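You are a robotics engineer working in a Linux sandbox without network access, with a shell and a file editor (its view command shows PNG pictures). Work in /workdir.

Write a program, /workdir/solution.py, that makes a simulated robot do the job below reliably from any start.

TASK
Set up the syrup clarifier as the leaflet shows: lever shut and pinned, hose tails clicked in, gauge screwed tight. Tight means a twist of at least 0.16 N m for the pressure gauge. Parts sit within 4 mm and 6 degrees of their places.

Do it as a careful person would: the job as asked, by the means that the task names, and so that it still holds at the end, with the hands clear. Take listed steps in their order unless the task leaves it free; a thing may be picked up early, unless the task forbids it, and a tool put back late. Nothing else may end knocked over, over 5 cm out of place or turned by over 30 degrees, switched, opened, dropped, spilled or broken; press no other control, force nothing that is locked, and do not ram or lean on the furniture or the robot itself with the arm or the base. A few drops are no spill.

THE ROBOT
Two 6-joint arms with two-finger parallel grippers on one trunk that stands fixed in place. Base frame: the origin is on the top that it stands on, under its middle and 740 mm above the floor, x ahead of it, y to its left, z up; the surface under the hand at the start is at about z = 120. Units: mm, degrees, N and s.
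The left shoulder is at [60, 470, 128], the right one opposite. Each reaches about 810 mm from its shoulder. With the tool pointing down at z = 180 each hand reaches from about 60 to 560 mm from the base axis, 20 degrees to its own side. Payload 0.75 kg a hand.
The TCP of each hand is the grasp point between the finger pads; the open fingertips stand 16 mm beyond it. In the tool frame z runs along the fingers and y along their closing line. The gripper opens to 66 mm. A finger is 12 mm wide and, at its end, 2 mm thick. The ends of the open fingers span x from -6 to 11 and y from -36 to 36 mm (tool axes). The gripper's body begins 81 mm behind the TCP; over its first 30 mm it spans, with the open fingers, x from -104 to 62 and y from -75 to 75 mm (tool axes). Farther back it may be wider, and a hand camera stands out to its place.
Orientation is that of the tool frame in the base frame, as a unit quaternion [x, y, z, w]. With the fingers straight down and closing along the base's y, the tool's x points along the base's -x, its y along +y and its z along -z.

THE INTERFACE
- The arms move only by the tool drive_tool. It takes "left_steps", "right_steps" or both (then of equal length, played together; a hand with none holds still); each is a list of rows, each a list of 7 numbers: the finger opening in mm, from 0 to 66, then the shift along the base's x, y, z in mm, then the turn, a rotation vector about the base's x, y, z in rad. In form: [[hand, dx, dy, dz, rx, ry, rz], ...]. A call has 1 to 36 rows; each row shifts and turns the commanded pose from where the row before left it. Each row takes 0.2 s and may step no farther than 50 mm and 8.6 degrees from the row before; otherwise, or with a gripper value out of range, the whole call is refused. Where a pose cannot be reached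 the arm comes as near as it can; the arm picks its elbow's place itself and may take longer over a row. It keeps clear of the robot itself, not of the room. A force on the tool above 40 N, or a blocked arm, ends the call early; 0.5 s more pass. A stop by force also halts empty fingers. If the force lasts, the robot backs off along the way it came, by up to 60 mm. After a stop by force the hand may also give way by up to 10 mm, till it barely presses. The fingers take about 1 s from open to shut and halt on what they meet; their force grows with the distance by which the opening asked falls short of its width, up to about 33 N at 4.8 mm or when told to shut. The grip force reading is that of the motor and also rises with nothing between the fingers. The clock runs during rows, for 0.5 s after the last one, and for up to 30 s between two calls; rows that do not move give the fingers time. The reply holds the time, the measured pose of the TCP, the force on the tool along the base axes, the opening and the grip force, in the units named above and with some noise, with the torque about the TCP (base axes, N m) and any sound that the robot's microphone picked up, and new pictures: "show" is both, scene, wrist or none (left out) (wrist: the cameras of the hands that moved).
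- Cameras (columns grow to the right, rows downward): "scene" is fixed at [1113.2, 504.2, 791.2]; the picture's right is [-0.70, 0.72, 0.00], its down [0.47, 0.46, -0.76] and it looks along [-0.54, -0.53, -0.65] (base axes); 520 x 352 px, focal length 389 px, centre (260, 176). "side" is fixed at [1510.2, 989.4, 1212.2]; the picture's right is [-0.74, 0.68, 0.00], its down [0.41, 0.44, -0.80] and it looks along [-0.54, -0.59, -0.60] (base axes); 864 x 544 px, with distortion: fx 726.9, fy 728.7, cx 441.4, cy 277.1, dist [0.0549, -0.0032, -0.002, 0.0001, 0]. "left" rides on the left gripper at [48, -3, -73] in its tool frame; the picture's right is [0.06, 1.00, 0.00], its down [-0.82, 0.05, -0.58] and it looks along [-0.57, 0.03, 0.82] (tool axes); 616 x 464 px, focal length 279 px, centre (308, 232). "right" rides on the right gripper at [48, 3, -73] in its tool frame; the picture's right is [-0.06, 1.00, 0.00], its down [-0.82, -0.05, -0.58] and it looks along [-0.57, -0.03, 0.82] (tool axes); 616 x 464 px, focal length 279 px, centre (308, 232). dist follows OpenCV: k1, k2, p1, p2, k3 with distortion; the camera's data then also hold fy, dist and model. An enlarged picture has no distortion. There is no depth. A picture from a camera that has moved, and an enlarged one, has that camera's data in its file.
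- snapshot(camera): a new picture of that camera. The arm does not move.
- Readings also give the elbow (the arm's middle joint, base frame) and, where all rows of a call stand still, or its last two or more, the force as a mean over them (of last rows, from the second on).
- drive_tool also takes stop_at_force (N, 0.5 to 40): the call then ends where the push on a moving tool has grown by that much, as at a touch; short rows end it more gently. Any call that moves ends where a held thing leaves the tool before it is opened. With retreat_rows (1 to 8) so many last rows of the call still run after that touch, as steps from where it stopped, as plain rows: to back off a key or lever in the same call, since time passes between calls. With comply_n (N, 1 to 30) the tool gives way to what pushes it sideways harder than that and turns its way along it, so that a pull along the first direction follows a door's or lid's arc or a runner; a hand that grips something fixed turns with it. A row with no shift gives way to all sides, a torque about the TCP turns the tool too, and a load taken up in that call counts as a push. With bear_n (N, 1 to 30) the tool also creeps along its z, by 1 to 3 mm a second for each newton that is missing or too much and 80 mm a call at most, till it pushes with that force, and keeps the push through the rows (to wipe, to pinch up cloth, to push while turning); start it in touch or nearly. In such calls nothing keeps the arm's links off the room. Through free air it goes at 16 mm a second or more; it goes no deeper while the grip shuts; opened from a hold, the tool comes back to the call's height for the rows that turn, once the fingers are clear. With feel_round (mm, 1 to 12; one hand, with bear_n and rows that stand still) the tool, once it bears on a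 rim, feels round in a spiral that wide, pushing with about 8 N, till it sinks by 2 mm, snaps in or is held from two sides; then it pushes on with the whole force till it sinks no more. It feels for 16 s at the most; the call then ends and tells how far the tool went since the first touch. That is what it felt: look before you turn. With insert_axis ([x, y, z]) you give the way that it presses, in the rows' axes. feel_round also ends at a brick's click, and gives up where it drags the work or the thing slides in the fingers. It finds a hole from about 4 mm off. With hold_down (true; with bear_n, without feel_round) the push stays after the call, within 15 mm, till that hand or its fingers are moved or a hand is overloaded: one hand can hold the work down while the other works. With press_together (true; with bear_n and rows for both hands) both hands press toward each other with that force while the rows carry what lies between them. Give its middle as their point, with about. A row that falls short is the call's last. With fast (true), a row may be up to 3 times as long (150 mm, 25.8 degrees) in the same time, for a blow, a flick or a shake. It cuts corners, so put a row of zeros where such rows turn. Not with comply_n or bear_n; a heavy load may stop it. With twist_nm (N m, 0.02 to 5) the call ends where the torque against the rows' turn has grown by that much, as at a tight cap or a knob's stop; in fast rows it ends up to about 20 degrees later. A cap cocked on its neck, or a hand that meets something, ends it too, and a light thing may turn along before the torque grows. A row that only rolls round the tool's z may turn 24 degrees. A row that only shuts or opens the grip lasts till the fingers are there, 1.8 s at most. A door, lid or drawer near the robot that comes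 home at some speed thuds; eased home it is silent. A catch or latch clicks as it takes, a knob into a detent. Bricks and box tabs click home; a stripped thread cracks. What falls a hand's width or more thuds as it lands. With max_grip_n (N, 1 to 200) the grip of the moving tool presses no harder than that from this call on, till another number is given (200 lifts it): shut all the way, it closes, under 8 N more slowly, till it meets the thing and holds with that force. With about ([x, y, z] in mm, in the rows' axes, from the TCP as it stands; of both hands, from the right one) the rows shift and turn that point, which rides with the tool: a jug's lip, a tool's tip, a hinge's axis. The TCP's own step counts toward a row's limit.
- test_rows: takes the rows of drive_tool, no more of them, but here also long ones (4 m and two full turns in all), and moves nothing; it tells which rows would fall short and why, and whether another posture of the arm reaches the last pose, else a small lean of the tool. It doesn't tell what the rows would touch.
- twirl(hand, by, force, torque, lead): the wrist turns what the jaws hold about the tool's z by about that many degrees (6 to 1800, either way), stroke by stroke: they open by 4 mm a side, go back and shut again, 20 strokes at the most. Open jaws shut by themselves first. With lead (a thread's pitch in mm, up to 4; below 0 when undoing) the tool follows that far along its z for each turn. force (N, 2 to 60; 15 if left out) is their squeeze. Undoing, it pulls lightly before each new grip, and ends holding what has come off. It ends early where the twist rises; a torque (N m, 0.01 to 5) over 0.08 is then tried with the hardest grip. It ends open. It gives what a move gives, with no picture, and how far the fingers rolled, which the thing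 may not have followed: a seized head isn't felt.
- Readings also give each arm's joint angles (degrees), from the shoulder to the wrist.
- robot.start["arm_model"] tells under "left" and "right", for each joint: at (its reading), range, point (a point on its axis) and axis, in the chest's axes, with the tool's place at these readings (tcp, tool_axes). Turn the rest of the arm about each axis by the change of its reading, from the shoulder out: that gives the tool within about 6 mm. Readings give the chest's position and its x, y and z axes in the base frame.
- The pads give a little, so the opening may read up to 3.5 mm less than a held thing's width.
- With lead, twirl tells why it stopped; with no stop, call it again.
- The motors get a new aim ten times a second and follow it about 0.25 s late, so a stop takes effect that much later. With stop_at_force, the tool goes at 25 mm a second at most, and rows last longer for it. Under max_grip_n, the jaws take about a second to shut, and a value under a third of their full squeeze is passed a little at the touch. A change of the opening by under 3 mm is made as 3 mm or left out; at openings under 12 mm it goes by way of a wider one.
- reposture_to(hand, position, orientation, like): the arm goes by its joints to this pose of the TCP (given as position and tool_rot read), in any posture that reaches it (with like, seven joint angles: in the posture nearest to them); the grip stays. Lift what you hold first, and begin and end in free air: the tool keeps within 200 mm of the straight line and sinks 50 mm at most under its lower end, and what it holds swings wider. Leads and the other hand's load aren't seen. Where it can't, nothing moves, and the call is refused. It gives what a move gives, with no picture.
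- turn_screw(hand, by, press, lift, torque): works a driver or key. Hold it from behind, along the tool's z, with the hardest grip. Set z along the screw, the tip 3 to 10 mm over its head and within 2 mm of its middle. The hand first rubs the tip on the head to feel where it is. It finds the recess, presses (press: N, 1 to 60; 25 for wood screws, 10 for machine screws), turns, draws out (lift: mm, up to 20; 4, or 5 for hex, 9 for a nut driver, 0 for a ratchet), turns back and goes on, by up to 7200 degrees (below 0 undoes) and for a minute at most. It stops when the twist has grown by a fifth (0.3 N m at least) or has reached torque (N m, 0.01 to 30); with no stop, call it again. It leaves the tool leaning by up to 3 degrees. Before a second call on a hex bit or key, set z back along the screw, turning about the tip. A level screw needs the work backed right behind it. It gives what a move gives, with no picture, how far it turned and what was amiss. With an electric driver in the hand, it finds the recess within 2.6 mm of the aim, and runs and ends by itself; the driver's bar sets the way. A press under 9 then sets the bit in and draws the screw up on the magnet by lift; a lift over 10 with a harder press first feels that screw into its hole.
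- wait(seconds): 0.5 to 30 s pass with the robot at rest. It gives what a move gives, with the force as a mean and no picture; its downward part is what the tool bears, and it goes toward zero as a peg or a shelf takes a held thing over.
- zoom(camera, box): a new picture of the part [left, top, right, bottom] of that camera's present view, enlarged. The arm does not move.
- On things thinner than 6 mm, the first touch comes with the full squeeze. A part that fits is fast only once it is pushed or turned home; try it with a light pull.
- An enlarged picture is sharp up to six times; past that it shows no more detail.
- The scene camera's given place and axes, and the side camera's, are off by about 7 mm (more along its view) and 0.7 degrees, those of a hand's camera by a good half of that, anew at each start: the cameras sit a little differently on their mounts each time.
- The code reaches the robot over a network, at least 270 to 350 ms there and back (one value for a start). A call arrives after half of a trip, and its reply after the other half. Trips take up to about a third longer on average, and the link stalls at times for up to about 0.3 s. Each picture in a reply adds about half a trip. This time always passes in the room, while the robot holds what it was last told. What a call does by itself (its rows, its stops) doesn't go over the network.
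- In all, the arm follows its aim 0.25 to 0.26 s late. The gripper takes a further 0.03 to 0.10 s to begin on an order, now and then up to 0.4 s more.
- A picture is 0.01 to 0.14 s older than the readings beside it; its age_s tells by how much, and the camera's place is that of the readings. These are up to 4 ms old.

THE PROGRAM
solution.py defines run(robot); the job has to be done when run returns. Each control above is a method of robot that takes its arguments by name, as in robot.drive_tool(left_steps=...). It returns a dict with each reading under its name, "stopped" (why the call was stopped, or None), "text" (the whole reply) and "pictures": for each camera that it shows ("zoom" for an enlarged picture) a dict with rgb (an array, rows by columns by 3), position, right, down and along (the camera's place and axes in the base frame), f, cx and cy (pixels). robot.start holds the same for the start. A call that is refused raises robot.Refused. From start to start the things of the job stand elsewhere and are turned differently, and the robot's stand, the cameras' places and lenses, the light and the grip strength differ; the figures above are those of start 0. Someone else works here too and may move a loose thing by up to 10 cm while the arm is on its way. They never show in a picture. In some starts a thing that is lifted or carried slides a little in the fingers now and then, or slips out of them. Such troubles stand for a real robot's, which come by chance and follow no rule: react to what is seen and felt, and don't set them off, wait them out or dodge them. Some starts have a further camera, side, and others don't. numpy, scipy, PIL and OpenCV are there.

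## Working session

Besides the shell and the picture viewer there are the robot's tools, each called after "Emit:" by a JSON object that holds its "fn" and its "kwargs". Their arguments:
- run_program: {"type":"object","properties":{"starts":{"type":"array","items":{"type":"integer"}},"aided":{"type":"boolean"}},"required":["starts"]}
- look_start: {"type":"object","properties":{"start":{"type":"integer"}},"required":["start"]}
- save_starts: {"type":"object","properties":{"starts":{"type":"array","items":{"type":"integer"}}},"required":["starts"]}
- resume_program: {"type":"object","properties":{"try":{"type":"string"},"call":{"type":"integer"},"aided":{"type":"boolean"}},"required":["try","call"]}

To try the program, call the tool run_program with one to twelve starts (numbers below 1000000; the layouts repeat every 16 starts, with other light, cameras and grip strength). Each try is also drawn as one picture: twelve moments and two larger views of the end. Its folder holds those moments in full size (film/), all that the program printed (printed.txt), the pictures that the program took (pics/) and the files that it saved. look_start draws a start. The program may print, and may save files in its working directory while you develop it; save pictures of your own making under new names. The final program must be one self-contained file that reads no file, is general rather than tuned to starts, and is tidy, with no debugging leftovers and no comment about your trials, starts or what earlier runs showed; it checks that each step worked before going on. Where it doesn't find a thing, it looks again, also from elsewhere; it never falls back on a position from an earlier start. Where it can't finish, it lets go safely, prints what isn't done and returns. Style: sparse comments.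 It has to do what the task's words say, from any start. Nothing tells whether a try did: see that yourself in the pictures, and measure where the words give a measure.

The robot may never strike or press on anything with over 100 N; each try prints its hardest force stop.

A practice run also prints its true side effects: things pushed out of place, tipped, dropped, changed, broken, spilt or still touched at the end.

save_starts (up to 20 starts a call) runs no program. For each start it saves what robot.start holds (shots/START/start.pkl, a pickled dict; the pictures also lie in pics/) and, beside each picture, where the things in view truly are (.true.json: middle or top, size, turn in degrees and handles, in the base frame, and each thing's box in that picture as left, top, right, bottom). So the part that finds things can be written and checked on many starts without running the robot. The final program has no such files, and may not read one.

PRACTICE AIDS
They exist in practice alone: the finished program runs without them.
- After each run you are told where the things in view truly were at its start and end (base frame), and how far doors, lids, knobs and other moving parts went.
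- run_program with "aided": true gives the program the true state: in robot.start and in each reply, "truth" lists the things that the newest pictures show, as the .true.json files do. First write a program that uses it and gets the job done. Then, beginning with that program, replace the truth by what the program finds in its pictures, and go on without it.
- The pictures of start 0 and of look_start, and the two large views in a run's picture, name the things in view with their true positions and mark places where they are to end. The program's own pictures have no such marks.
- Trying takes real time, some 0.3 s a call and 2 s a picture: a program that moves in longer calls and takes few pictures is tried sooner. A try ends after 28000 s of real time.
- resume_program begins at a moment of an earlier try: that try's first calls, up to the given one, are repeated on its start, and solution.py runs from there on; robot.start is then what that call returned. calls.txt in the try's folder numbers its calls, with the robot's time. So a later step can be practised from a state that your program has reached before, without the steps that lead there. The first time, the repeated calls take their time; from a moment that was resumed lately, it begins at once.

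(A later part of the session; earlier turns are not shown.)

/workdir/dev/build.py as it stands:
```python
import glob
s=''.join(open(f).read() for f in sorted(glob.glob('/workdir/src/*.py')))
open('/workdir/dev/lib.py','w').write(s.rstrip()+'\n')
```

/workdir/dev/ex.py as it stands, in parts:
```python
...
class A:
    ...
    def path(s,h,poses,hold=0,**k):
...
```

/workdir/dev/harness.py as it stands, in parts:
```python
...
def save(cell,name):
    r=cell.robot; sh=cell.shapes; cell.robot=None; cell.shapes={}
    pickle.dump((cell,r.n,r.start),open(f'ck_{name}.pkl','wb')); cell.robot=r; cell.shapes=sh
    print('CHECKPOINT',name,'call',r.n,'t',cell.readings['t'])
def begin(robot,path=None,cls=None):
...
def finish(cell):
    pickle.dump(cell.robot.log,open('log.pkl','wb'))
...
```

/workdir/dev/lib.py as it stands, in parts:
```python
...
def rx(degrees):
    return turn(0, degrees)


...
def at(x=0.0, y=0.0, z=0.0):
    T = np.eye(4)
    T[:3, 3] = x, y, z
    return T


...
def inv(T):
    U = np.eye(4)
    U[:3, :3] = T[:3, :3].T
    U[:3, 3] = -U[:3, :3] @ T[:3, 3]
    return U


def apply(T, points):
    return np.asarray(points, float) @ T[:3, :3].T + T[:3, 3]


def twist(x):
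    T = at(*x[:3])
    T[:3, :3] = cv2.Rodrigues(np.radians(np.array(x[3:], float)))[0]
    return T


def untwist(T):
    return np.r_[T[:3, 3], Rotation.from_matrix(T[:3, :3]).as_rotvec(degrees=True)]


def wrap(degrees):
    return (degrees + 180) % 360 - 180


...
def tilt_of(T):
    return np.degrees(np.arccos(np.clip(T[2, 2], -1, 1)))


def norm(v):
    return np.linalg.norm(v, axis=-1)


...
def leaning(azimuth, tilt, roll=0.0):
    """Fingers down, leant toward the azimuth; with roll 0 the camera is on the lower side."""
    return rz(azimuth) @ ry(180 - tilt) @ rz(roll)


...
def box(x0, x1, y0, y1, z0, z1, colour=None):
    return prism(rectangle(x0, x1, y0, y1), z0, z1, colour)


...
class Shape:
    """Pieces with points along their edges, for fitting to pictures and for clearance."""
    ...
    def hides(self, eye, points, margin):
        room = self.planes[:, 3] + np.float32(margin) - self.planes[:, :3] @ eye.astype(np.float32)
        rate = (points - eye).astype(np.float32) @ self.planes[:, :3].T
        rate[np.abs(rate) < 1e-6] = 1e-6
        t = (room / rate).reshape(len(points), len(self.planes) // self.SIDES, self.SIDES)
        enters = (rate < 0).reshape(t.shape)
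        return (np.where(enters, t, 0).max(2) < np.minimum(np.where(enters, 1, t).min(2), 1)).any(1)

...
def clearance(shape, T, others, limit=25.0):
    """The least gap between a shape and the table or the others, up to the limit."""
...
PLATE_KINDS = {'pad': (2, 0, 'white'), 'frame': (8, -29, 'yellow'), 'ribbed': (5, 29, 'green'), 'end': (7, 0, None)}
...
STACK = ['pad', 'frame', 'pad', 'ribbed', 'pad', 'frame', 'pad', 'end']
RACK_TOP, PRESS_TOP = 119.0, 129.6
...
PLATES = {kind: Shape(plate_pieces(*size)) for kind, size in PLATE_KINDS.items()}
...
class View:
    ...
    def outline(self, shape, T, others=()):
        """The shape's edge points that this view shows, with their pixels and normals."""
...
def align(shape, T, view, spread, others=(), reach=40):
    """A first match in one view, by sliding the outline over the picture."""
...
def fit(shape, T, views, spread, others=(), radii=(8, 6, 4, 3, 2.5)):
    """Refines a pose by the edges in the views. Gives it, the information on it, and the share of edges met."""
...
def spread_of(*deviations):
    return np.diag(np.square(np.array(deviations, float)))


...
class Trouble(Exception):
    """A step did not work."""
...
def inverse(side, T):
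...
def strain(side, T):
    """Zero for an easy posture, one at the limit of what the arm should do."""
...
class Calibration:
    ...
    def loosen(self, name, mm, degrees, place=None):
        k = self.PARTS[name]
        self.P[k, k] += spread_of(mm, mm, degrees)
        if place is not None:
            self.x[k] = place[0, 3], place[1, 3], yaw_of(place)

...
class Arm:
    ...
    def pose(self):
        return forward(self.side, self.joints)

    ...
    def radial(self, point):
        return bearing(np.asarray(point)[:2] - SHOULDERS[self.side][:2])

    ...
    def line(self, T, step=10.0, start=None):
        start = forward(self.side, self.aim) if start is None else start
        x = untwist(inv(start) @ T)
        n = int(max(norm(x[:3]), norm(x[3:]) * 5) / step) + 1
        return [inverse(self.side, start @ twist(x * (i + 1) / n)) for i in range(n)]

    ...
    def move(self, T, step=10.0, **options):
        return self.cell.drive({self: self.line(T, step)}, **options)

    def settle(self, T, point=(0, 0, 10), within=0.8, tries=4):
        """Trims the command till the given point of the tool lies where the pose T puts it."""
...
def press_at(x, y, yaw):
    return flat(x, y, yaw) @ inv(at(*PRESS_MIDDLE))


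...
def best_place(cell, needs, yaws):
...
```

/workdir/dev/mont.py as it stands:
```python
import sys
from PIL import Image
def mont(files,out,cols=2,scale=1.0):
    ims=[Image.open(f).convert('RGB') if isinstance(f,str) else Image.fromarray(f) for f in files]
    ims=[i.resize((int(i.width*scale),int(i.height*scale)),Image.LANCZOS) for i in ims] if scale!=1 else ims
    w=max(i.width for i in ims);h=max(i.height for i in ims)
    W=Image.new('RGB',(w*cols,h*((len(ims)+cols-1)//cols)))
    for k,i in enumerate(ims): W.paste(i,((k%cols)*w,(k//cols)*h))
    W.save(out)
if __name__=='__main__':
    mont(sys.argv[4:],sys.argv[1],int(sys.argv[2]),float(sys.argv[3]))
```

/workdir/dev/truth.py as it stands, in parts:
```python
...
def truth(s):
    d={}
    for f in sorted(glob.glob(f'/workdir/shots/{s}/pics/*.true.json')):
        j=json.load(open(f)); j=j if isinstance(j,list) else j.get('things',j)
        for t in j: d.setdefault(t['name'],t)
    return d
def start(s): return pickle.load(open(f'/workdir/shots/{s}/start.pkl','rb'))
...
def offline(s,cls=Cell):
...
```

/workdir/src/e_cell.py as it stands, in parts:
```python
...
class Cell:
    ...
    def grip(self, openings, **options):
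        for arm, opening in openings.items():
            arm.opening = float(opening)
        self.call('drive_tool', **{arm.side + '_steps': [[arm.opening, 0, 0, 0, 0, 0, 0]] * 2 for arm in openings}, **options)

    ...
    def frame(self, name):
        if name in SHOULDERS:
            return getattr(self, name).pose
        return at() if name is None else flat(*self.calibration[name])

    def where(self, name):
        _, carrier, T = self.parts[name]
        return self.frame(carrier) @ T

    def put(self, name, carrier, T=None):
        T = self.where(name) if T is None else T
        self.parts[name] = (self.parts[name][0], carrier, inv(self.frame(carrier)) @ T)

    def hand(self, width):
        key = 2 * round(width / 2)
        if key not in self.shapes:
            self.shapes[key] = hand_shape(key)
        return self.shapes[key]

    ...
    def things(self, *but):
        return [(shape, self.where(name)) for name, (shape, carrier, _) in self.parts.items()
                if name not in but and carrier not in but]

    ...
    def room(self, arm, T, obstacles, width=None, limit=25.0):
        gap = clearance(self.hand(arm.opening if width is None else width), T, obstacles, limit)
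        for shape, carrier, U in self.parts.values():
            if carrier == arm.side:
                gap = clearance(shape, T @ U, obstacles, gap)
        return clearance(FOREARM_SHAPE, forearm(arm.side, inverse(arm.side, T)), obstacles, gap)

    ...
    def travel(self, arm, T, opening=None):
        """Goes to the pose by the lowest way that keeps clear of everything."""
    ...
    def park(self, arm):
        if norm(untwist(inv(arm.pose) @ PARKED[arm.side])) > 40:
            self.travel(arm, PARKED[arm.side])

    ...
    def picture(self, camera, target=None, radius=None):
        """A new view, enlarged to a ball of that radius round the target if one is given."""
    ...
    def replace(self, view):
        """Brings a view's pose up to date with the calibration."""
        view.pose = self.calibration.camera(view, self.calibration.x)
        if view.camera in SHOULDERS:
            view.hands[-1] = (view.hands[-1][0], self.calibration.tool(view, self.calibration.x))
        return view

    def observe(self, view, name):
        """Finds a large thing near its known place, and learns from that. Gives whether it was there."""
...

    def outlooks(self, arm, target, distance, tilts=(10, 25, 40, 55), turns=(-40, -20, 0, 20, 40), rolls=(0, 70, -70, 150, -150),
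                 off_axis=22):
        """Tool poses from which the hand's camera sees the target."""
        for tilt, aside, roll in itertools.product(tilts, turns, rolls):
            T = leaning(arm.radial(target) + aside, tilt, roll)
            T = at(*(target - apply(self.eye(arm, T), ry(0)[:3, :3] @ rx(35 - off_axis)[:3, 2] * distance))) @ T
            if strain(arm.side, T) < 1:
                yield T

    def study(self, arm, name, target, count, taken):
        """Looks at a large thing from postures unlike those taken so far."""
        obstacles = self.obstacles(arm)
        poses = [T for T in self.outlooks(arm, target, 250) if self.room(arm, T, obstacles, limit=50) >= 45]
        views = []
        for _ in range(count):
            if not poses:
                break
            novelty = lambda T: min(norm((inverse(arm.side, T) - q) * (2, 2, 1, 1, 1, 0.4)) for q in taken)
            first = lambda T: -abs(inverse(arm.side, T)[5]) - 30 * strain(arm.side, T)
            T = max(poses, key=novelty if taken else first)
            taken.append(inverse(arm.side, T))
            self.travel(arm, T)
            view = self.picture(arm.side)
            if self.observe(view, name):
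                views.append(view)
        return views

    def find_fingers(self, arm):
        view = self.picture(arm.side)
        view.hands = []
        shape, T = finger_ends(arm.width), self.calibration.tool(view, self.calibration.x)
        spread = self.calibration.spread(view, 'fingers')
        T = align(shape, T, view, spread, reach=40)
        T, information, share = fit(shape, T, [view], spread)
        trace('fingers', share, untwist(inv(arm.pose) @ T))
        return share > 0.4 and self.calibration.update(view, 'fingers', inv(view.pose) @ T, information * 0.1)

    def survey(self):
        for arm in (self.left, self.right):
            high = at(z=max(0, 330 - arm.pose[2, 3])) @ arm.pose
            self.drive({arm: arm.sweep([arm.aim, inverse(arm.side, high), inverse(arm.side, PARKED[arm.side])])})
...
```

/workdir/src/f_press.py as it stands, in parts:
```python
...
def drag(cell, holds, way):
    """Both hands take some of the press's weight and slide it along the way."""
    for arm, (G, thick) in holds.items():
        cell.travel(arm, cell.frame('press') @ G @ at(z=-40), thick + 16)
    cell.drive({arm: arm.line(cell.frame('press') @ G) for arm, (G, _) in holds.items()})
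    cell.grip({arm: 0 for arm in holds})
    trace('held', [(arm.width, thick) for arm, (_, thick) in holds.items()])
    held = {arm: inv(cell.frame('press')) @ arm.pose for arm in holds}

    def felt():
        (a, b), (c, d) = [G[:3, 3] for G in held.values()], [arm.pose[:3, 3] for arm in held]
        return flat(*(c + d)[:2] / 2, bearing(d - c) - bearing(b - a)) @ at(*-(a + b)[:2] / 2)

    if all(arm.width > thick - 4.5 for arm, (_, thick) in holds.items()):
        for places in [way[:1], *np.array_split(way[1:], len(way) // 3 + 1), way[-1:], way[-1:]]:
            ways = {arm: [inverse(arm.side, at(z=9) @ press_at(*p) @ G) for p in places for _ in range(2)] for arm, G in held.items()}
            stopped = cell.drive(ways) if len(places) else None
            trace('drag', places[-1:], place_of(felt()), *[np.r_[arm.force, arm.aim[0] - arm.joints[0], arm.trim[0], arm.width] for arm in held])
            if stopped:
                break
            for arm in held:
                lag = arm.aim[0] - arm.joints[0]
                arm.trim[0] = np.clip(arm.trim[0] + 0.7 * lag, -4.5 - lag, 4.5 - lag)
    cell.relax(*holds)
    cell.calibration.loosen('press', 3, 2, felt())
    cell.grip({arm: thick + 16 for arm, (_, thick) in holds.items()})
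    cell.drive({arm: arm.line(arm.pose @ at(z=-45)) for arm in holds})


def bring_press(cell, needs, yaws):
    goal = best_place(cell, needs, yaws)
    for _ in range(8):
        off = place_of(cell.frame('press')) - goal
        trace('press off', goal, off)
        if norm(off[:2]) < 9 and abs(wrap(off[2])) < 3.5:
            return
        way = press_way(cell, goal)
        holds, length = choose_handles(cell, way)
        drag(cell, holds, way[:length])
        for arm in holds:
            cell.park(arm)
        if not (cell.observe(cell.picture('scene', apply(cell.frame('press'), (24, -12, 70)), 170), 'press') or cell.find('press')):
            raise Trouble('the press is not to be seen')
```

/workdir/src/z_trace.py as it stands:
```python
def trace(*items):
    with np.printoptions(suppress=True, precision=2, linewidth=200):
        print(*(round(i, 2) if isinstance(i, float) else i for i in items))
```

Emit:
{"fn": "run_program", "kwargs": {"starts": [9]}}

```text
start 9: the program ran to its end; ended at 323 s after 114 calls; force stops 0; side effects: none; picture: runs/013_start9/film.png
truly, at the start (base frame, mm): syrup clarifier middle [534.0, -22.0, 71.0], turned -3.0 degrees; filter pad middle [535.0, -172.0, 80.0], turned 90.0 degrees; hollow frame middle [536.0, -339.0, 80.0], turned 90.0 degrees; filter pad middle [535.0, -205.0, 80.0], turned 90.0 degrees; ribbed plate middle [536.0, -373.0, 80.0], turned 90.0 degrees; filter pad middle [535.0, -239.0, 80.0], turned 90.0 degrees; hollow frame middle [536.0, -306.0, 80.0], turned 90.0 degrees; filter pad middle [536.0, -272.0, 80.0], turned 90.0 degrees; end plate middle [537.0, -406.0, 80.0], turned 90.0 degrees; drip pan middle [500.0, 199.0, 31.0], turned -123.0 degrees; lock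 pin middle [646.0, 310.0, 21.0], turned -103.0 degrees; hose tail middle [568.0, 343.0, 53.0], turned 90.0 degrees; hose tail middle [518.0, 343.0, 53.0], turned 90.0 degrees; pressure gauge middle [458.0, 343.0, 65.0], turned 90.0 degrees; lamp battery middle [320.0, -720.0, 141.0], turned 94.0 degrees; lamp battery middle [320.0, -800.0, 141.0], turned 97.0 degrees
truly, at the end (base frame, mm): syrup clarifier middle [481.0, 17.0, 71.0], turned 109.0 degrees; filter pad middle [535.0, -172.0, 80.0], turned 90.0 degrees; hollow frame middle [536.0, -339.0, 80.0], turned 90.0 degrees; filter pad middle [535.0, -205.0, 80.0], turned 90.0 degrees; ribbed plate middle [536.0, -373.0, 80.0], turned 90.0 degrees; filter pad middle [535.0, -239.0, 80.0], turned 90.0 degrees; hollow frame middle [536.0, -306.0, 80.0], turned 90.0 degrees; filter pad middle [536.0, -272.0, 80.0], turned 90.0 degrees; end plate middle [537.0, -406.0, 80.0], turned 90.0 degrees; drip pan middle [453.0, 241.0, 31.0], turned -144.0 degrees; lock pin middle [646.0, 310.0, 21.0], turned -103.0 degrees; hose tail middle [568.0, 343.0, 53.0], turned 90.0 degrees; hose tail middle [518.0, 343.0, 53.0], turned 90.0 degrees; pressure gauge middle [458.0, 343.0, 65.0], turned 90.0 degrees; lamp battery middle [320.0, -720.0, 141.0], turned 94.0 degrees; lamp battery middle [320.0, -800.0, 141.0], turned 97.0 degrees
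truly, parts that move: cam lever turns from 0 (shut) to 120 (open) degrees: 0 at the start, 0 to 0 on the way, 0 at the end
held [(47.9, 48), (35.9, 33)]
drag [[491.9    9.35  83.28]] [488.     8.22  83.37] [ 0.5  -0.9  -9.3   0.23  0.   47.9 ] [ 1.6   2.7  -9.9  -0.29  0.   35.9 ]
drag [[489.92   8.26  90.46]] [487.52   8.9   89.16] [ 9.4  -9.2  -5.8   0.06  0.16 47.9 ] [-6.9  -1.4  -7.1  -0.45 -0.2  36.  ]
drag [[487.95   7.17  97.64]] [484.84   9.32  96.13] [ 4.3 -4.2 -6.4 -0.1  0.2 47.9] [-7.9  -1.7  -6.6  -0.45 -0.52 36.2 ]
drag [[486.96   6.63 101.23]] [483.78   9.38  99.96] [-3.4   4.4  -9.   -0.24  0.13 47.9 ] [-10.6   -2.3   -7.7   -0.46  -0.84  36.2 ]
drag [[486.96   6.63 101.23]] [483.76   8.95 100.26] [-2.9   4.7  -7.5  -0.13 -0.04 47.9 ] [-8.6  -1.1  -7.3  -0.42 -1.16 36.2 ]
drag [[486.96   6.63 101.23]] [483.91   8.77 100.47] [-2.3   5.5  -9.5  -0.12 -0.13 47.9 ] [-4.4   1.9  -4.4  -0.37 -1.46 36.  ]
observe press scene True 0.81 [ 1.1   0.33 -0.52  0.05  0.04 -0.54]
press off [484.   5. 112.] [ -0.04   4.37 -11.98]
held [(47.9, 48), (41.3, 33)]
drag [[483.96   9.37 100.02]] [481.3    8.5  100.02] [ 0.7  -0.3  -7.6   0.15  0.   47.9 ] [ 2.5   2.3  -8.6  -0.08  0.   40.5 ]
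drag [[483.98   7.18 106.01]] [480.02  11.74 102.84] [-2.7   7.2  -7.2  -0.43  0.1  47.9 ] [-7.1  -4.9  -5.   -0.77 -0.06 40.  ]
drag [[484.   5. 112.]] [479.83  11.46 108.09] [-5.3  11.4  -6.6  -0.66 -0.2  48.3 ] [-9.4  -3.5  -4.5  -0.88 -0.6  39.8 ]
drag [[484.   5. 112.]] [480.13  11.19 108.45] [-2.3   8.3  -2.6  -0.56 -0.65 48.3 ] [-5.8   1.3  -3.   -0.72 -1.21 39.8 ]
drag [[484.   5. 112.]] [480.23  11.14 108.45] [-1.    9.9  -4.2  -0.57 -1.04 48.3 ] [-5.    1.8  -2.   -0.7  -1.72 39.8 ]
observe press scene True 0.85 [ 1.89  0.18 -0.58  0.11  0.04 -0.28]
press off [484.   5. 112.] [-4.08  7.45 -3.78]
held [(47.9, 48), (41.3, 33)]
drag [[479.92  12.45 108.22]] [477.21  11.43 108.23] [-1.3   3.4  -8.    0.15  0.   47.9 ] [ 1.    1.9  -7.8  -0.18  0.   40.1 ]
drag [[482.66   8.67 109.91]] [479.02  11.76 108.25] [-6.7  11.5  -6.2  -0.22  0.1  47.9 ] [-5.2  -3.3  -5.7  -0.49 -0.13 40.  ]
drag [[484.   5. 112.]] [480.47  11.6  108.41] [-5.6  11.   -6.7  -0.74 -0.05 48.1 ] [-8.1  -2.7  -6.   -0.8  -0.47 40.  ]
drag [[484.   5. 112.]] [480.97  11.33 108.71] [-0.4   6.3  -4.9  -0.64 -0.57 48.3 ] [-9.3  -2.   -6.5  -0.73 -1.03 40.  ]
drag [[484.   5. 112.]] [481.12  11.28 108.74] [-1.5  10.2  -6.2  -0.63 -1.02 48.3 ] [-1.7   3.5   0.4  -0.65 -1.54 40.  ]
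observe press scene True 0.84 [ 1.08  0.33 -0.46  0.08  0.01  0.19]
press off [484.   5. 112.] [-3.32  6.91 -3.04]
CHECKPOINT press call 114 t 322.0
```

View /workdir/runs/013_start9/film.png

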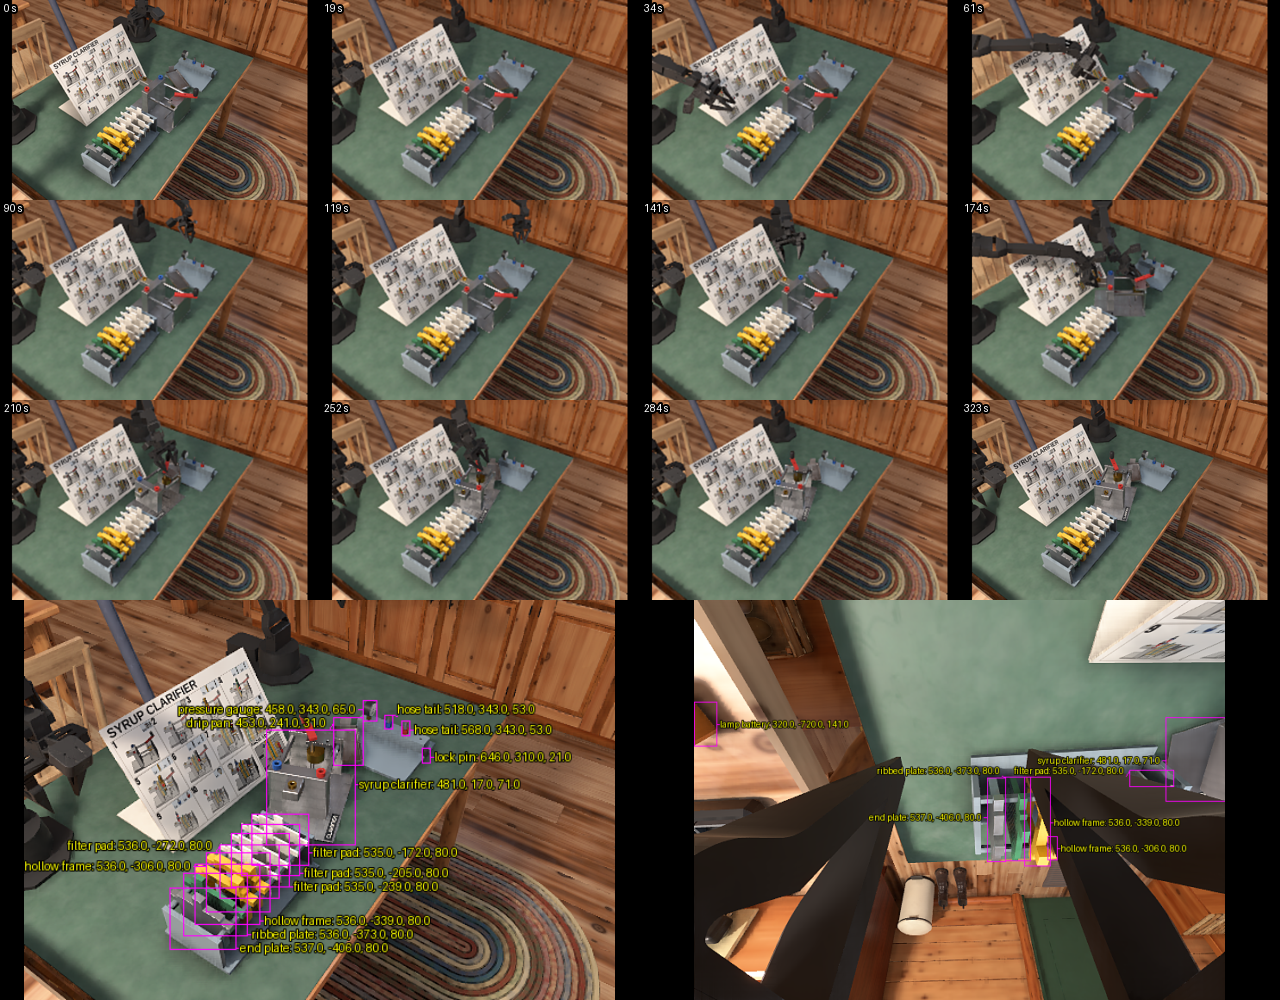

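```bash
cd /workdir; head -50 runs/013_start9/printed.txt | cut -c1-200
```

```text
fingers 0.58 [ 1.57 -4.84 -2.   -0.1  -0.12  0.32]
fingers 0.55 [ 1.41  1.68 -3.14  0.08  0.17 -0.04]
find press 1.83 [504. -12.  -4.]
observe press scene True 0.74 [-7.73  8.84 -8.66 -0.2   0.77  0.76]
find rack 1.68 [ 530. -294.   92.]
observe rack scene True 0.77 [-4.1  -4.26  4.63  0.06  0.2  -1.43]
find tray 1.43 [526. 340.  92.]
observe tray scene True 0.66 [ 2.99  1.26 -2.51 -0.07  0.12 -1.81]
observe rack right True 0.71 [ 0.24 -4.37 -1.18 -0.34  1.13 -0.45]
observe rack right True 0.74 [ 1.29 -4.72  3.59 -1.07 -0.02 -0.04]
observe rack right False 0.75 [ 1.99 -0.26  0.29 -0.25 -0.38  0.25]
observe rack right False 0.85 [-0.2  -0.17 -0.39 -0.13 -0.02  0.12]
observe press right False 0.79 [ 2.3  -2.21 -1.38  0.15 -0.08  0.  ]
observe press right False 0.8 [-0.4  -0.79 -1.15 -0.01 -0.03  0.06]
observe press right False 0.82 [ 1.19 -1.1  -0.81 -0.17 -0.35 -0.25]
observe tray left True 0.77 [ 8.76 -5.9  -2.04 -0.38 -2.67  0.7 ]
observe tray left True 0.73 [-4.63 -2.14  2.38 -0.33  0.06  0.19]
observe tray left False 0.76 [ 5.09  0.31 -0.16  0.24 -0.87  0.63]
observe tray left False 0.72 [-0.39  0.11  0.04  0.14 -0.15 -0.05]
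observe press left False 0.86 [ 0.94 -1.71 -0.39  0.24 -0.19  0.22]
observe press left False 0.86 [ 0.5  -0.15 -0.06  0.33 -0.07  0.16]
observe press left False 0.86 [-0.07 -0.26 -0.5   0.3  -0.18  0.19]
leaflet 0.73 [241.18 -70.96   0.18   0.06  -0.14  85.68]
CHECKPOINT survey call 46 t 147.5
press off [484.   5. 112.] [  49.14  -31.35 -115.47]
held [(13.6, 7.4), (35.9, 33)]
drag [[533.14 -26.35  -3.47]] [529.89 -26.57  -3.44] [ 2.2  -4.5  -4.9   0.11  0.   12.2 ] [  2.5    2.   -12.2   -0.08   0.    35.9 ]
drag [[528.55 -17.86   6.92]] [519.84 -17.21   3.94] [ 12.7  -13.3   -4.2    0.46   0.08  10.2 ] [ 6.9  15.8  -3.7  -0.82 -0.06 36.2 ]
drag [[523.95  -9.36  17.3 ]] [513.36  -9.44  12.94] [ 10.7  -14.1   -6.5    0.56   0.4    9.7 ] [ 3.7  13.4  -2.4  -1.22 -0.63 36.6 ]
drag [[519.35  -0.87  27.68]] [509.68  -0.23  23.56] [ 11.5  -14.5   -6.5    0.31   0.79   9.7 ] [ 0.8  13.5  -4.1  -1.12 -1.48 36.7 ]
drag [[514.75   7.19  38.13]] [507.24   8.43  34.13] [ 10.   -14.3   -1.1   -0.01   1.01   9.7 ] [-1.4  13.6  -4.   -1.08 -2.27 36.6 ]
drag [[510.16  12.11  49.  ]] [503.49  13.98  46.27] [-0.3  -0.6  -1.9  -0.23  1.   10.  ] [-2.5  12.1  -3.4  -0.85 -3.02 36.4 ]
drag [[505.55  12.08  60.13]] [499.43  12.2   57.65] [ 0.3  -1.3  -2.5  -0.21  0.83 10.  ] [-12.8    2.5   -7.3   -0.71  -3.62  36.4 ]
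drag [[500.93  10.56  71.24]] [496.85  12.17  68.01] [-0.3   2.3  -2.   -0.78  0.69  9.7 ] [-12.7    1.8   -4.6   -0.68  -3.79  36.6 ]
drag [[497.86   9.55  78.65]] [495.07  10.76  75.34] [ 0.4   3.5  -3.8  -0.8   0.14  9.7 ] [-15.1    0.3   -5.2   -0.43  -3.82  36.6 ]
drag [[494.78   8.54  86.06]] [493.7    8.49  82.48] [ 1.7   4.2  -3.1  -0.9  -0.42  9.7 ] [-14.3    1.3   -5.7   -0.29  -4.07  36.6 ]
drag [[494.78   8.54  86.06]] [493.     7.96  83.05] [ 0.9   5.8  -4.4  -0.74 -1.04  9.9 ] [-14.8    0.7   -4.1   -0.15  -4.21  36.6 ]
drag [[494.78   8.54  86.06]] [492.96   7.14  83.72] [ 6.9  -3.9  -1.4  -0.55 -1.56 10.  ] [-15.8   -0.5   -5.     0.05  -4.32  36.4 ]
observe press scene True 0.84 [ 2.47  1.79 -0.31 -0.   -0.03 -0.59]
press off [484.   5. 112.] [  7.9    4.35 -28.72]
held [(47.9, 48), (35.9, 33)]
drag [[491.9    9.35  83.28]] [488.     8.22  83.37] [ 0.5  -0.9  -9.3   0.23  0.   47.9 ] [ 1.6   2.7  -9.9  -0.29  0.   35.9 ]
drag [[489.92   8.26  90.46]] [487.52   8.9   89.16] [ 9.4  -9.2  -5.8   0.06  0.16 47.9 ] [-6.9  -1.4  -7.1  -0.45 -0.2  36.  ]
drag [[487.95   7.17  97.64]] [484.84   9.32  96.13] [ 4.3 -4.2 -6.4 -0.1  0.2 47.9] [-7.9  -1.7  -6.6  -0.45 -0.52 36.2 ]
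drag [[486.96   6.63 101.23]] [483.78   9.38  99.96] [-3.4   4.4  -9.   -0.24  0.13 47.9 ] [-10.6   -2.3   -7.7   -0.46  -0.84  36.2 ]
drag [[486.96   6.63 101.23]] [483.76   8.95 100.26] [-2.9   4.7  -7.5  -0.13 -0.04 47.9 ] [-8.6  -1.1  -7.3  -0.42 -1.16 36.2 ]
drag [[486.96   6.63 101.23]] [483.91   8.77 100.47] [-2.3   5.5  -9.5  -0.12 -0.13 47.9 ] [-4.4   1.9  -4.4  -0.37 -1.46 36.  ]
observe press scene True 0.81 [ 1.1   0.33 -0.52  0.05  0.04 -0.54]
press off [484.   5. 112.] [ -0.04   4.37 -11.98]
held [(47.9, 48), (41.3, 33)]
```

```bash
cd /workdir; python3 - <<'E'
s=open('src/f_press.py').read()
s=s.replace("if norm(off[:2]) < 9 and abs(wrap(off[2])) < 3.5:","if norm(off[:2]) < 12 and abs(wrap(off[2])) < 4.5:")
s=s.replace("arm.trim[0] = np.clip(arm.trim[0] + 0.7 * lag, -4.5 - lag, 4.5 - lag)","arm.trim[0] = np.clip(arm.trim[0] + 1.5 * lag, -4.5 - lag, 4.5 - lag)")
open('src/f_press.py','w').write(s)
s=open('src/e_cell.py').read()
a=s.index("    def outlooks("); b=s.index("    def study(")
s=s[:a]+'''    def outlooks(self, arm, target, distance, tilts=(10, 25, 40, 55), turns=(-40, -20, 0, 20, 40), rolls=(0, 70, -70, 150, -150),
                 above=13):
        """Tool poses from which the hand's camera has the target so many degrees above its middle."""
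        for tilt, aside, roll in itertools.product(tilts, turns, rolls):
            T = leaning(arm.radial(target) + aside, tilt, roll)
            T = at(*(target - apply(self.eye(arm, T), rx(above)[:3, 2] * distance))) @ T
            if strain(arm.side, T) < 1:
                yield T

    def watch(self, arm, points, distance, direction, avoid=(), gap=25, above=16):
        """Brings the hand's camera to where it sees the points, as nearly along the direction as it can."""
        points, direction = np.array(points, float), np.array(direction, float) / norm(direction)
        target, obstacles = points.mean(0), self.obstacles(arm) + list(avoid)
        poses = list(self.outlooks(arm, target, distance, range(-10, 61, 10), range(-75, 76, 15), (0, 50, -50), above))

        def merit(T):
            sight = target - self.eye(arm, T)[:3, 3]
            return sight @ direction / norm(sight) - 0.1 * strain(arm.side, T) - 0.0003 * abs(inverse(arm.side, T)[5])

        def hidden(T):
            eye = self.eye(arm, T)[:3, 3]
            return np.mean(np.any([s.hides(apply(inv(U), eye), apply(inv(U), points), 0) for s, U in obstacles], 0))

        fair = (T for T in sorted(poses, key=merit, reverse=True) if self.room(arm, T, obstacles, limit=gap) >= gap)
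        options = list(itertools.islice(fair, 12))
        if not options:
            raise Trouble(f'the {arm.side} hand finds no place to look from')
        self.travel(arm, max(options, key=lambda T: merit(T) - hidden(T)), None if arm.load else 66)

    def refit(self, name, views, spread, wide=False, radii=(8, 6, 4, 3, 2.5)):
        """Finds a part near its known pose. Gives the share of its edges that were met."""
        shape, T, others = self.parts[name][0], self.where(name), self.things(name)
        starts = [T, align(shape, T, views[0], spread, others)] if wide else [T]
        U, _, share = max((fit(shape, S, views, spread, others, radii) for S in starts), key=lambda f: f[2])
        trace('refit', name, share, untwist(inv(T) @ U))
        if share > 0.4:
            self.put(name, self.parts[name][1], U)
        return share

'''+s[b:]
open('src/e_cell.py','w').write(s)
E
cat > src/g_handling.py <<'E'
# ---------------------------------------------------------------- taking and letting go


def best_grip(cell, arm, name, grips, goals, opening, gap=2.5):
    """Of the grips (a cost and the tool's pose on the part), the easiest that has room here and at the goals."""
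    X, obstacles = cell.where(name), cell.obstacles(arm, name)
    rated = [(max(strain(arm.side, T) for T in (X @ G, X @ G @ at(z=-40), *(Y @ G for Y in goals))), cost, G) for cost, G in grips]
    for effort, cost, G in sorted(rated, key=lambda r: r[0] + r[1]):
        poses = (X @ G, X @ G @ at(z=-20), *(Y @ G for Y in goals))
        if effort < 1 and all(cell.room(arm, T, obstacles, opening, gap) >= gap for T in poses):
            trace('grip', name, effort, cost, 180 - tilt_of(X @ G))
            return G
    raise Trouble(f'the {arm.side} hand finds no grip on the {name}')


def take(cell, arm, name, G, thick, **options):
    """From just short of the grip: moves in and shuts on the part."""
    T = cell.where(name) @ G
    arm.move(T, 7)
    arm.settle(T, within=1.5, tries=2)
    arm.grip(0, **options)
    trace('take', name, arm.width, thick, untwist(inv(T) @ arm.pose))
    if not max(thick - 4, 0.4) < arm.width < thick + 5:
        let_go(cell, arm, thick + 14)
        raise Trouble(f'the fingers missed the {name}')
    off = untwist(inv(arm.pose) @ T) * (1, 0, 1, 0, 1, 0)
    cell.put(name, arm.side, arm.pose @ twist(off) @ inv(G))
    arm.load = name


def tool_for(cell, name, X):
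    """The tool's pose that has the part in the hand at X."""
    return X @ inv(cell.parts[name][2])


def let_go(cell, arm, opening, carrier=None, X=None, back=45):
    if arm.load:
        cell.put(arm.load, carrier, X)
        arm.load = None
    arm.grip(opening)
    arm.trim = np.zeros(6)
    arm.move(arm.pose @ at(z=-back), 12)


E
cat > src/h_plates.py <<'E'
# ---------------------------------------------------------------- the plates


def stack_plate(cell, kind, filled):
    """Hangs the next plate of the kind in the press, where so many mm are filled."""
    arm, (half, tab, _) = cell.right, PLATE_KINDS[kind]
    name = next(n for n, (_, carrier, _) in cell.parts.items() if n.startswith(kind) and carrier == 'rack')
    hung = lambda x, z=0: cell.frame('press') @ at(x, 0, PRESS_TOP + z)
    entry = min(filled + half + 22, (filled + 86.7) / 2 + 3)
    grips = [(abs(tilt - 40) / 100 + roll / 900, at(0, tab + 2, 11) @ leaning(-90, tilt, roll) @ at(z=-13))
             for tilt in range(20, 66, 5) for roll in (0, 180)]
    G = best_grip(cell, arm, name, grips, [at(z=130) @ cell.where(name), hung(entry, 122), hung(entry, 30)], 2 * half + 12)
    cell.travel(arm, cell.where(name) @ G @ at(z=-50), 2 * half + 14)
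    cell.calibration.loosen('rack', 0.5, 0.2)
    cell.observe(cell.picture('right'), 'rack')
    take(cell, arm, name, G, 2 * half)
    arm.move(at(z=132) @ arm.pose, 12)
    cell.travel(arm, tool_for(cell, name, hung(entry, 122)))
    view = cell.picture('left')
    cell.observe(view, 'press')
    cell.refit(name, [view], spread_of(0.7, 4, 4, 5, 0.5, 0.5), wide=True)
    shot(name + 'a', view, cell.things())
    obstacles = cell.obstacles(arm)
    x = next((x for x in np.arange(filled + half, entry) if
              clearance(cell.hand(2 * half + 4), tool_for(cell, name, hung(x)), obstacles) > 0), entry)
    way = [hung(entry, 95), hung(entry, 4), hung(x, 4), hung(x, -1.5)]
    for X in way:
        stopped = arm.move(tool_for(cell, name, X), 8)
        trace('  plate', untwist(inv(X) @ cell.where(name)), arm.force, stopped)
    let_go(cell, arm, 2 * half + 6, 'press', hung(x))
    pushed = 0
    for other, (shape, carrier, _) in sorted(cell.parts.items(), key=lambda item: item[1][2][0, 3]):
        if carrier == 'press' and shape in PLATES.values() and other != name:
            cell.put(other, 'press', hung(pushed + shape.high[0]))
            pushed += 2 * shape.high[0]
    trace('hung', name, x, filled + half)
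    return name


def stack_plates(cell):
    P = cell.frame('press')
    avoid = [(Shape([box(-40, 130, -80, 200, 100, 420)], 20), P)]
    cell.watch(cell.left, apply(P, [(50, -50, 250), (50, 50, 250), (50, 0, 150), (0, 0, 135)]), 290, P[:3, :3] @ (-1, 0, -0.6), avoid)
    filled = 0
    for kind in STACK:
        stack_plate(cell, kind, filled)
        filled += 2 * PLATE_KINDS[kind][0]


E
cat >> src/z_trace.py <<'E'


def shot(name, view, items, k=1.5):
    im = cv2.resize(view.rgb, None, fx=k, fy=k, interpolation=cv2.INTER_CUBIC)
    for j, (m, T) in enumerate(items):
        i, u, n = view.outline(m, T, items[:j] + items[j + 1:])
        for a, b in zip(u, n):
            a = (a + .5) * k - .5
            t = np.array([b[1], -b[0]]) * 0.8
            cv2.line(im, tuple(((a - t) * 16).astype(int)), tuple(((a + t) * 16).astype(int)), (255, 0, 255), 1, cv2.LINE_AA, 4)
    cv2.imwrite(name.replace(' ', '_') + '.png', im[..., ::-1])
E
python3 dev/build.py
cat > solution.py <<'E'
import sys; sys.path.insert(0,'/workdir/dev')
from harness import *
def run(robot):
    c=begin(robot,'/workdir/runs/013_start9/ck_press.pkl')
    try:
        stack_plates(c); c.park(c.right); save(c,'plates')
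        v=c.picture('left',apply(c.frame('press'),(40,0,120)),110); shot('end',v,c.things())
    finally: finish(c)
E
```

```text
(no output)
```

Emit:
{"fn": "resume_program", "kwargs": {"try": "013_start9", "call": 114}}

```text
start 9: the program crashed; ended at 354 s after 14 calls; force stops 0; side effects: none; picture: runs/014_start9/film.png
truly, at the start (base frame, mm): syrup clarifier middle [534.0, -22.0, 71.0], turned -3.0 degrees; filter pad middle [535.0, -172.0, 80.0], turned 90.0 degrees; hollow frame middle [536.0, -339.0, 80.0], turned 90.0 degrees; filter pad middle [535.0, -205.0, 80.0], turned 90.0 degrees; ribbed plate middle [536.0, -373.0, 80.0], turned 90.0 degrees; filter pad middle [535.0, -239.0, 80.0], turned 90.0 degrees; hollow frame middle [536.0, -306.0, 80.0], turned 90.0 degrees; filter pad middle [536.0, -272.0, 80.0], turned 90.0 degrees; end plate middle [537.0, -406.0, 80.0], turned 90.0 degrees; drip pan middle [500.0, 199.0, 31.0], turned -123.0 degrees; lock pin middle [646.0, 310.0, 21.0], turned -103.0 degrees; hose tail middle [568.0, 343.0, 53.0], turned 90.0 degrees; hose tail middle [518.0, 343.0, 53.0], turned 90.0 degrees; pressure gauge middle [458.0, 343.0, 65.0], turned 90.0 degrees; lamp battery middle [320.0, -720.0, 141.0], turned 94.0 degrees; lamp battery middle [320.0, -800.0, 141.0], turned 97.0 degrees
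truly, at the end (base frame, mm): syrup clarifier middle [481.0, 17.0, 71.0], turned 109.0 degrees; filter pad middle [477.0, -7.0, 91.0], turned 109.0 degrees; hollow frame middle [536.0, -339.0, 80.0], turned 90.0 degrees; filter pad middle [535.0, -205.0, 80.0], turned 90.0 degrees; ribbed plate middle [536.0, -373.0, 80.0], turned 90.0 degrees; filter pad middle [535.0, -239.0, 80.0], turned 90.0 degrees; hollow frame middle [536.0, -306.0, 80.0], turned 90.0 degrees; filter pad middle [536.0, -272.0, 80.0], turned 90.0 degrees; end plate middle [537.0, -406.0, 80.0], turned 90.0 degrees; drip pan middle [453.0, 241.0, 31.0], turned -144.0 degrees; lock pin middle [646.0, 310.0, 21.0], turned -103.0 degrees; hose tail middle [568.0, 343.0, 53.0], turned 90.0 degrees; hose tail middle [518.0, 343.0, 53.0], turned 90.0 degrees; pressure gauge middle [458.0, 343.0, 65.0], turned 90.0 degrees; cam lever middle [429.0, 104.0, 103.0], turned to 0.0 degrees (shut 0.0, open 120.0); clarifier leaflet middle [244.0, -69.0, 133.0], turned 87.0 degrees
truly, parts that move: cam lever turns from 0 (shut) to 120 (open) degrees: 0 at the start, 0 to 0 on the way, 0 at the end
grip pad 0 0 0.2 60.0
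observe rack right False 0.84 [-1.49  0.38 -0.44 -0.1   0.2   0.03]
take pad 0 2.7 4 [ 0.35 -0.62 -0.02 -0.1   0.2   0.46]
observe press left False 0.87 [-1.05 -0.64 -0.96 -0.14 -0.14  0.21]
refit pad 0 0.84 [ 0.1  -0.27  2.02 -0.13 -0.15 -0.02]
  plate [ 1.8   1.53  0.11  0.19 -0.41 -0.12] [0.5 0.1 1.3] None
  plate [ 0.49  0.98 -0.4   0.06 -0.43 -0.32] [0.  1.6 2.1] None
  plate [ 0.56  0.29 -2.36  0.25 -0.12 -0.18] [ 2.4  6.4 -2.1] None
  plate [ 0.72 -0.46  3.66 -0.35 -0.58 -0.27] [-0.7  1.   4.6] None
hung pad 0 3 2
Traceback (most recent call last):
  File "solution.py", line 6, in run
    stack_plates(c); c.park(c.right); save(c,'plates')
    ~~~~~~~~~~~~^^^
  File "/workdir/dev/lib.py", line 1182, in stack_plates
    stack_plate(cell, kind, filled)
    ~~~~~~~~~~~^^^^^^^^^^^^^^^^^^^^
  File "/workdir/dev/lib.py", line 1148, in stack_plate
    G = best_grip(cell, arm, name, grips, [at(z=130) @ cell.where(name), hung(entry, 122), hung(entry, 30)], 2 * half + 12)
  File "/workdir/dev/lib.py", line 1105, in best_grip
    raise Trouble(f'the {arm.side} hand finds no grip on the {name}')
lib.Trouble: the right hand finds no grip on the frame 4
```

```bash
cd /workdir; cat > dev/t20.py <<'E'
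from truth import *
for s in (9,0,14,13):
    c=offline(s); goal=best_place(c,REACH_FOR_STACK,range(100,131,3)); c.calibration.loosen('press',0,0,press_at(*goal)); print('start',s,goal)
    hung=lambda x,z=0:c.frame('press')@at(x,0,PRESS_TOP+z)
    for name,entry in (('frame 4',34),('ribbed 6',50),('end 7',75)):
        half,tab,_=PLATE_KINDS[name.split()[0]]; X=c.where(name); obs=c.obstacles(c.right,name)
        for tilt in range(25,61,5):
          for roll in (0,):
            G=at(0,tab+2,11)@leaning(-90,tilt,roll)@at(z=-13)
            Ts=[X@G,X@G@at(z=-40),at(z=130)@X@G,hung(entry,122)@G,hung(entry,30)@G]
            print('  ',name,tilt,np.array([strain('right',T) for T in Ts]),np.array([c.room(c.right,T,obs,2*half+12) for T in Ts]).round(1),inverse('right',Ts[1]).round(),norm(apply(Ts[1],(0,0,-200))-SHOULDERS['right']).round())
E
python3 dev/t20.py | head -52
```

```text
start 9 [484.  11. 112.]
   frame 4 25 [0.   0.   0.11 2.57 1.72] [ 3.5 18.9 25.   5.5 -1.1] [ 23.  14.  84. -11.  59.  27.] 487.0
   frame 4 30 [0.   0.   0.   2.22 1.37] [ 3.4 16.9 25.   2.6 -1.3] [ 24.  11.  91. -15.  51.  30.] 466.0
   frame 4 35 [0.   0.   0.   1.87 1.03] [ 3.3 15.8 25.  -0.5  5.6] [ 25.   8.  97. -20.  44.  36.] 445.0
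   frame 4 40 [0.   0.   0.   1.52 0.7 ] [ 2.9 14.5 25.  -1.1 21.7] [ 26.   6. 102. -28.  38.  43.] 425.0
   frame 4 45 [0.12 0.   0.   1.18 0.38] [ 1.7 13.2 25.   7.7 25. ] [ 27.   5. 107. -38.  32.  53.] 405.0
   frame 4 50 [0.37 0.16 0.   0.85 0.07] [ 0.6 12.1 25.  25.  25. ] [ 28.   4. 112. -52.  27.  68.] 386.0
   frame 4 55 [0.47 0.3  0.   0.54 0.  ] [ 0.5 11.1 25.  25.  25. ] [ 29.   3. 116. -70.  25.  86.] 368.0
   frame 4 60 [0.39 0.25 0.   0.23 0.  ] [ 0.1 12.1 25.  25.  23. ] [ 30.   4. 120. -90.  26. 107.] 352.0
   ribbed 6 25 [0.   0.   0.   1.84 0.94] [10.3 25.  25.  -4.1 12.9] [ 16.  -0. 103.  -9.  53.  20.] 420.0
   ribbed 6 30 [0.  0.  0.  1.5 0.6] [10.2 25.  25.  -7.7 25. ] [ 17.  -3. 109. -12.  46.  23.] 399.0
   ribbed 6 35 [0.   0.   0.   1.17 0.28] [10.2 25.  25.  17.2 25. ] [ 18.  -6. 114. -17.  39.  28.] 378.0
   ribbed 6 40 [0.2  0.   0.   0.83 0.  ] [ 9.3 25.  25.  25.  25. ] [ 19.  -8. 119. -23.  32.  35.] 356.0
   ribbed 6 45 [0.56 0.23 0.   0.5  0.  ] [ 9.1 25.  25.  25.  25. ] [ 20.  -9. 124. -34.  26.  46.] 335.0
   ribbed 6 50 [0.81 0.54 0.   0.18 0.  ] [ 9.1 25.  25.  25.  25. ] [ 21. -11. 129. -51.  21.  63.] 315.0
   ribbed 6 55 [0.85 0.68 0.   0.   0.  ] [ 8.3 25.  25.  25.  25. ] [ 23. -11. 133. -75.  19.  87.] 295.0
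   ribbed 6 60 [0.64 0.58 0.27 0.   0.  ] [ 7.  23.5 25.  25.  18.5] [  24.  -11.  137. -101.   21.  114.] 277.0
   end 7 25 [0.   0.   0.   2.54 1.69] [ 3.9 18.1 25.  -7.7 -1.5] [10.  4. 99. -5. 53. 12.] 438.0
   end 7 30 [0.   0.   0.   2.21 1.35] [ 3.8 17.  25.  -9.1 -1.2] [ 11.   0. 105.  -7.  46.  14.] 416.0
   end 7 35 [0.   0.   0.   1.87 1.03] [  2.8  15.6  25.  -12.2  -2.5] [ 11.  -2. 110. -10.  38.  17.] 394.0
   end 7 40 [0.29 0.   0.   1.54 0.71] [  1.7  14.5  25.  -15.4  19.1] [ 12.  -4. 115. -15.  30.  22.] 372.0
   end 7 45 [0.73 0.44 0.   1.21 0.41] [ 0.7 12.2 25.  -0.2 19.2] [ 12.  -6. 121. -23.  23.  30.] 351.0
   end 7 50 [1.11 0.86 0.   0.89 0.12] [-0.9 10.9 25.  25.  20.4] [ 13.  -7. 125. -39.  16.  46.] 330.0
   end 7 55 [1.25 1.13 0.16 0.59 0.  ] [-1.4  9.1 25.  25.  18.5] [ 14.  -8. 130. -71.  12.  78.] 310.0
   end 7 60 [1.   1.03 0.58 0.3  0.  ] [-1.8 10.1 25.  25.  19.7] [  14.   -8.  134. -113.   13.  121.] 292.0
start 0 [478.   2. 112.]
   frame 4 25 [0.   0.   0.55 2.37 1.51] [ 3.5 18.9 25.  25.  25. ] [ 22.  19.  77. -11.  61.  27.] 509.0
   frame 4 30 [0.   0.   0.18 2.02 1.16] [ 3.4 16.9 25.  25.  25. ] [ 23.  16.  84. -15.  53.  31.] 489.0
   frame 4 35 [0.   0.   0.   1.67 0.82] [ 3.3 15.8 25.  25.  25. ] [ 24.  13.  90. -20.  46.  36.] 468.0
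   frame 4 40 [0.   0.   0.   1.32 0.48] [ 2.9 14.5 25.  25.  25. ] [ 26.  11.  96. -27.  39.  43.] 448.0
   frame 4 45 [0.   0.   0.   0.98 0.16] [ 1.7 13.2 25.  25.  25. ] [ 27.   9. 101. -37.  33.  52.] 429.0
   frame 4 50 [0.27 0.08 0.   0.65 0.  ] [ 0.6 12.1 25.  25.  25. ] [ 28.   8. 106. -50.  29.  66.] 410.0
   frame 4 55 [0.4  0.24 0.   0.33 0.  ] [ 0.5 11.1 25.  25.  25. ] [ 29.   8. 111. -68.  26.  83.] 393.0
   frame 4 60 [0.37 0.23 0.   0.03 0.  ] [ 0.1 12.1 25.  25.  23. ] [ 30.   8. 115. -87.  26. 103.] 376.0
   ribbed 6 25 [0.   0.   0.   1.64 0.73] [10.3 25.  25.  25.  25. ] [17.  4. 98. -9. 54. 21.] 441.0
   ribbed 6 30 [0.   0.   0.   1.31 0.39] [10.2 25.  25.  25.  25. ] [ 17.   1. 104. -13.  47.  25.] 420.0
   ribbed 6 35 [0.   0.   0.   0.97 0.07] [10.2 25.  25.  25.  25. ] [ 18.  -1. 109. -17.  40.  30.] 399.0
   ribbed 6 40 [0.11 0.   0.   0.63 0.  ] [ 9.3 25.  25.  25.  25. ] [ 20.  -3. 114. -24.  33.  37.] 378.0
   ribbed 6 45 [0.47 0.17 0.   0.3  0.  ] [ 9.1 25.  25.  25.  25. ] [ 21.  -5. 119. -35.  27.  47.] 357.0
   ribbed 6 50 [0.72 0.48 0.   0.   0.  ] [ 9.1 25.  25.  25.  25. ] [ 22.  -6. 124. -51.  22.  64.] 337.0
   ribbed 6 55 [0.79 0.62 0.   0.   0.  ] [ 8.3 25.  25.  25.  25. ] [ 23.  -6. 128. -74.  20.  87.] 318.0
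   ribbed 6 60 [0.61 0.53 0.21 0.   0.  ] [ 7.  23.5 25.  25.  18.3] [ 24.  -6. 132. -99.  22. 113.] 300.0
   end 7 25 [0.   0.   0.   2.34 1.47] [ 3.9 18.1 25.  25.  22.1] [11.  8. 93. -6. 55. 14.] 458.0
   end 7 30 [0.   0.   0.   2.01 1.14] [ 3.8 17.  25.  25.  21. ] [11.  5. 99. -8. 47. 16.] 436.0
   end 7 35 [0.   0.   0.   1.67 0.82] [ 2.8 15.6 25.  25.  19.6] [ 12.   2. 105. -12.  39.  20.] 415.0
   end 7 40 [0.19 0.   0.   1.34 0.5 ] [ 1.7 14.5 25.  25.  19.1] [ 12.  -0. 110. -17.  32.  25.] 393.0
   end 7 45 [0.62 0.36 0.   1.01 0.19] [ 0.7 12.2 25.  25.  19.2] [ 13.  -2. 116. -25.  24.  33.] 372.0
   end 7 50 [0.99 0.77 0.   0.69 0.  ] [-0.9 10.9 25.  25.  20.4] [ 14.  -3. 120. -41.  18.  49.] 352.0
   end 7 55 [1.15 1.03 0.09 0.39 0.  ] [-1.4  9.1 25.  25.  18.5] [ 15.  -3. 125. -70.  14.  79.] 332.0
   end 7 60 [0.97 0.95 0.51 0.09 0.  ] [-1.8 10.1 25.  25.  19.7] [  15.   -3.  129. -108.   15.  116.] 314.0
start 14 [397.  -1. 106.]
   frame 4 25 [0.   0.   0.   1.61 0.69] [ 3.5 18.9 25.  25.  25. ] [16.  6. 95. -8. 54. 19.] 451.0Exception ignored on flushing sys.stdout:
BrokenPipeError: [Errno 32] Broken pipe
```

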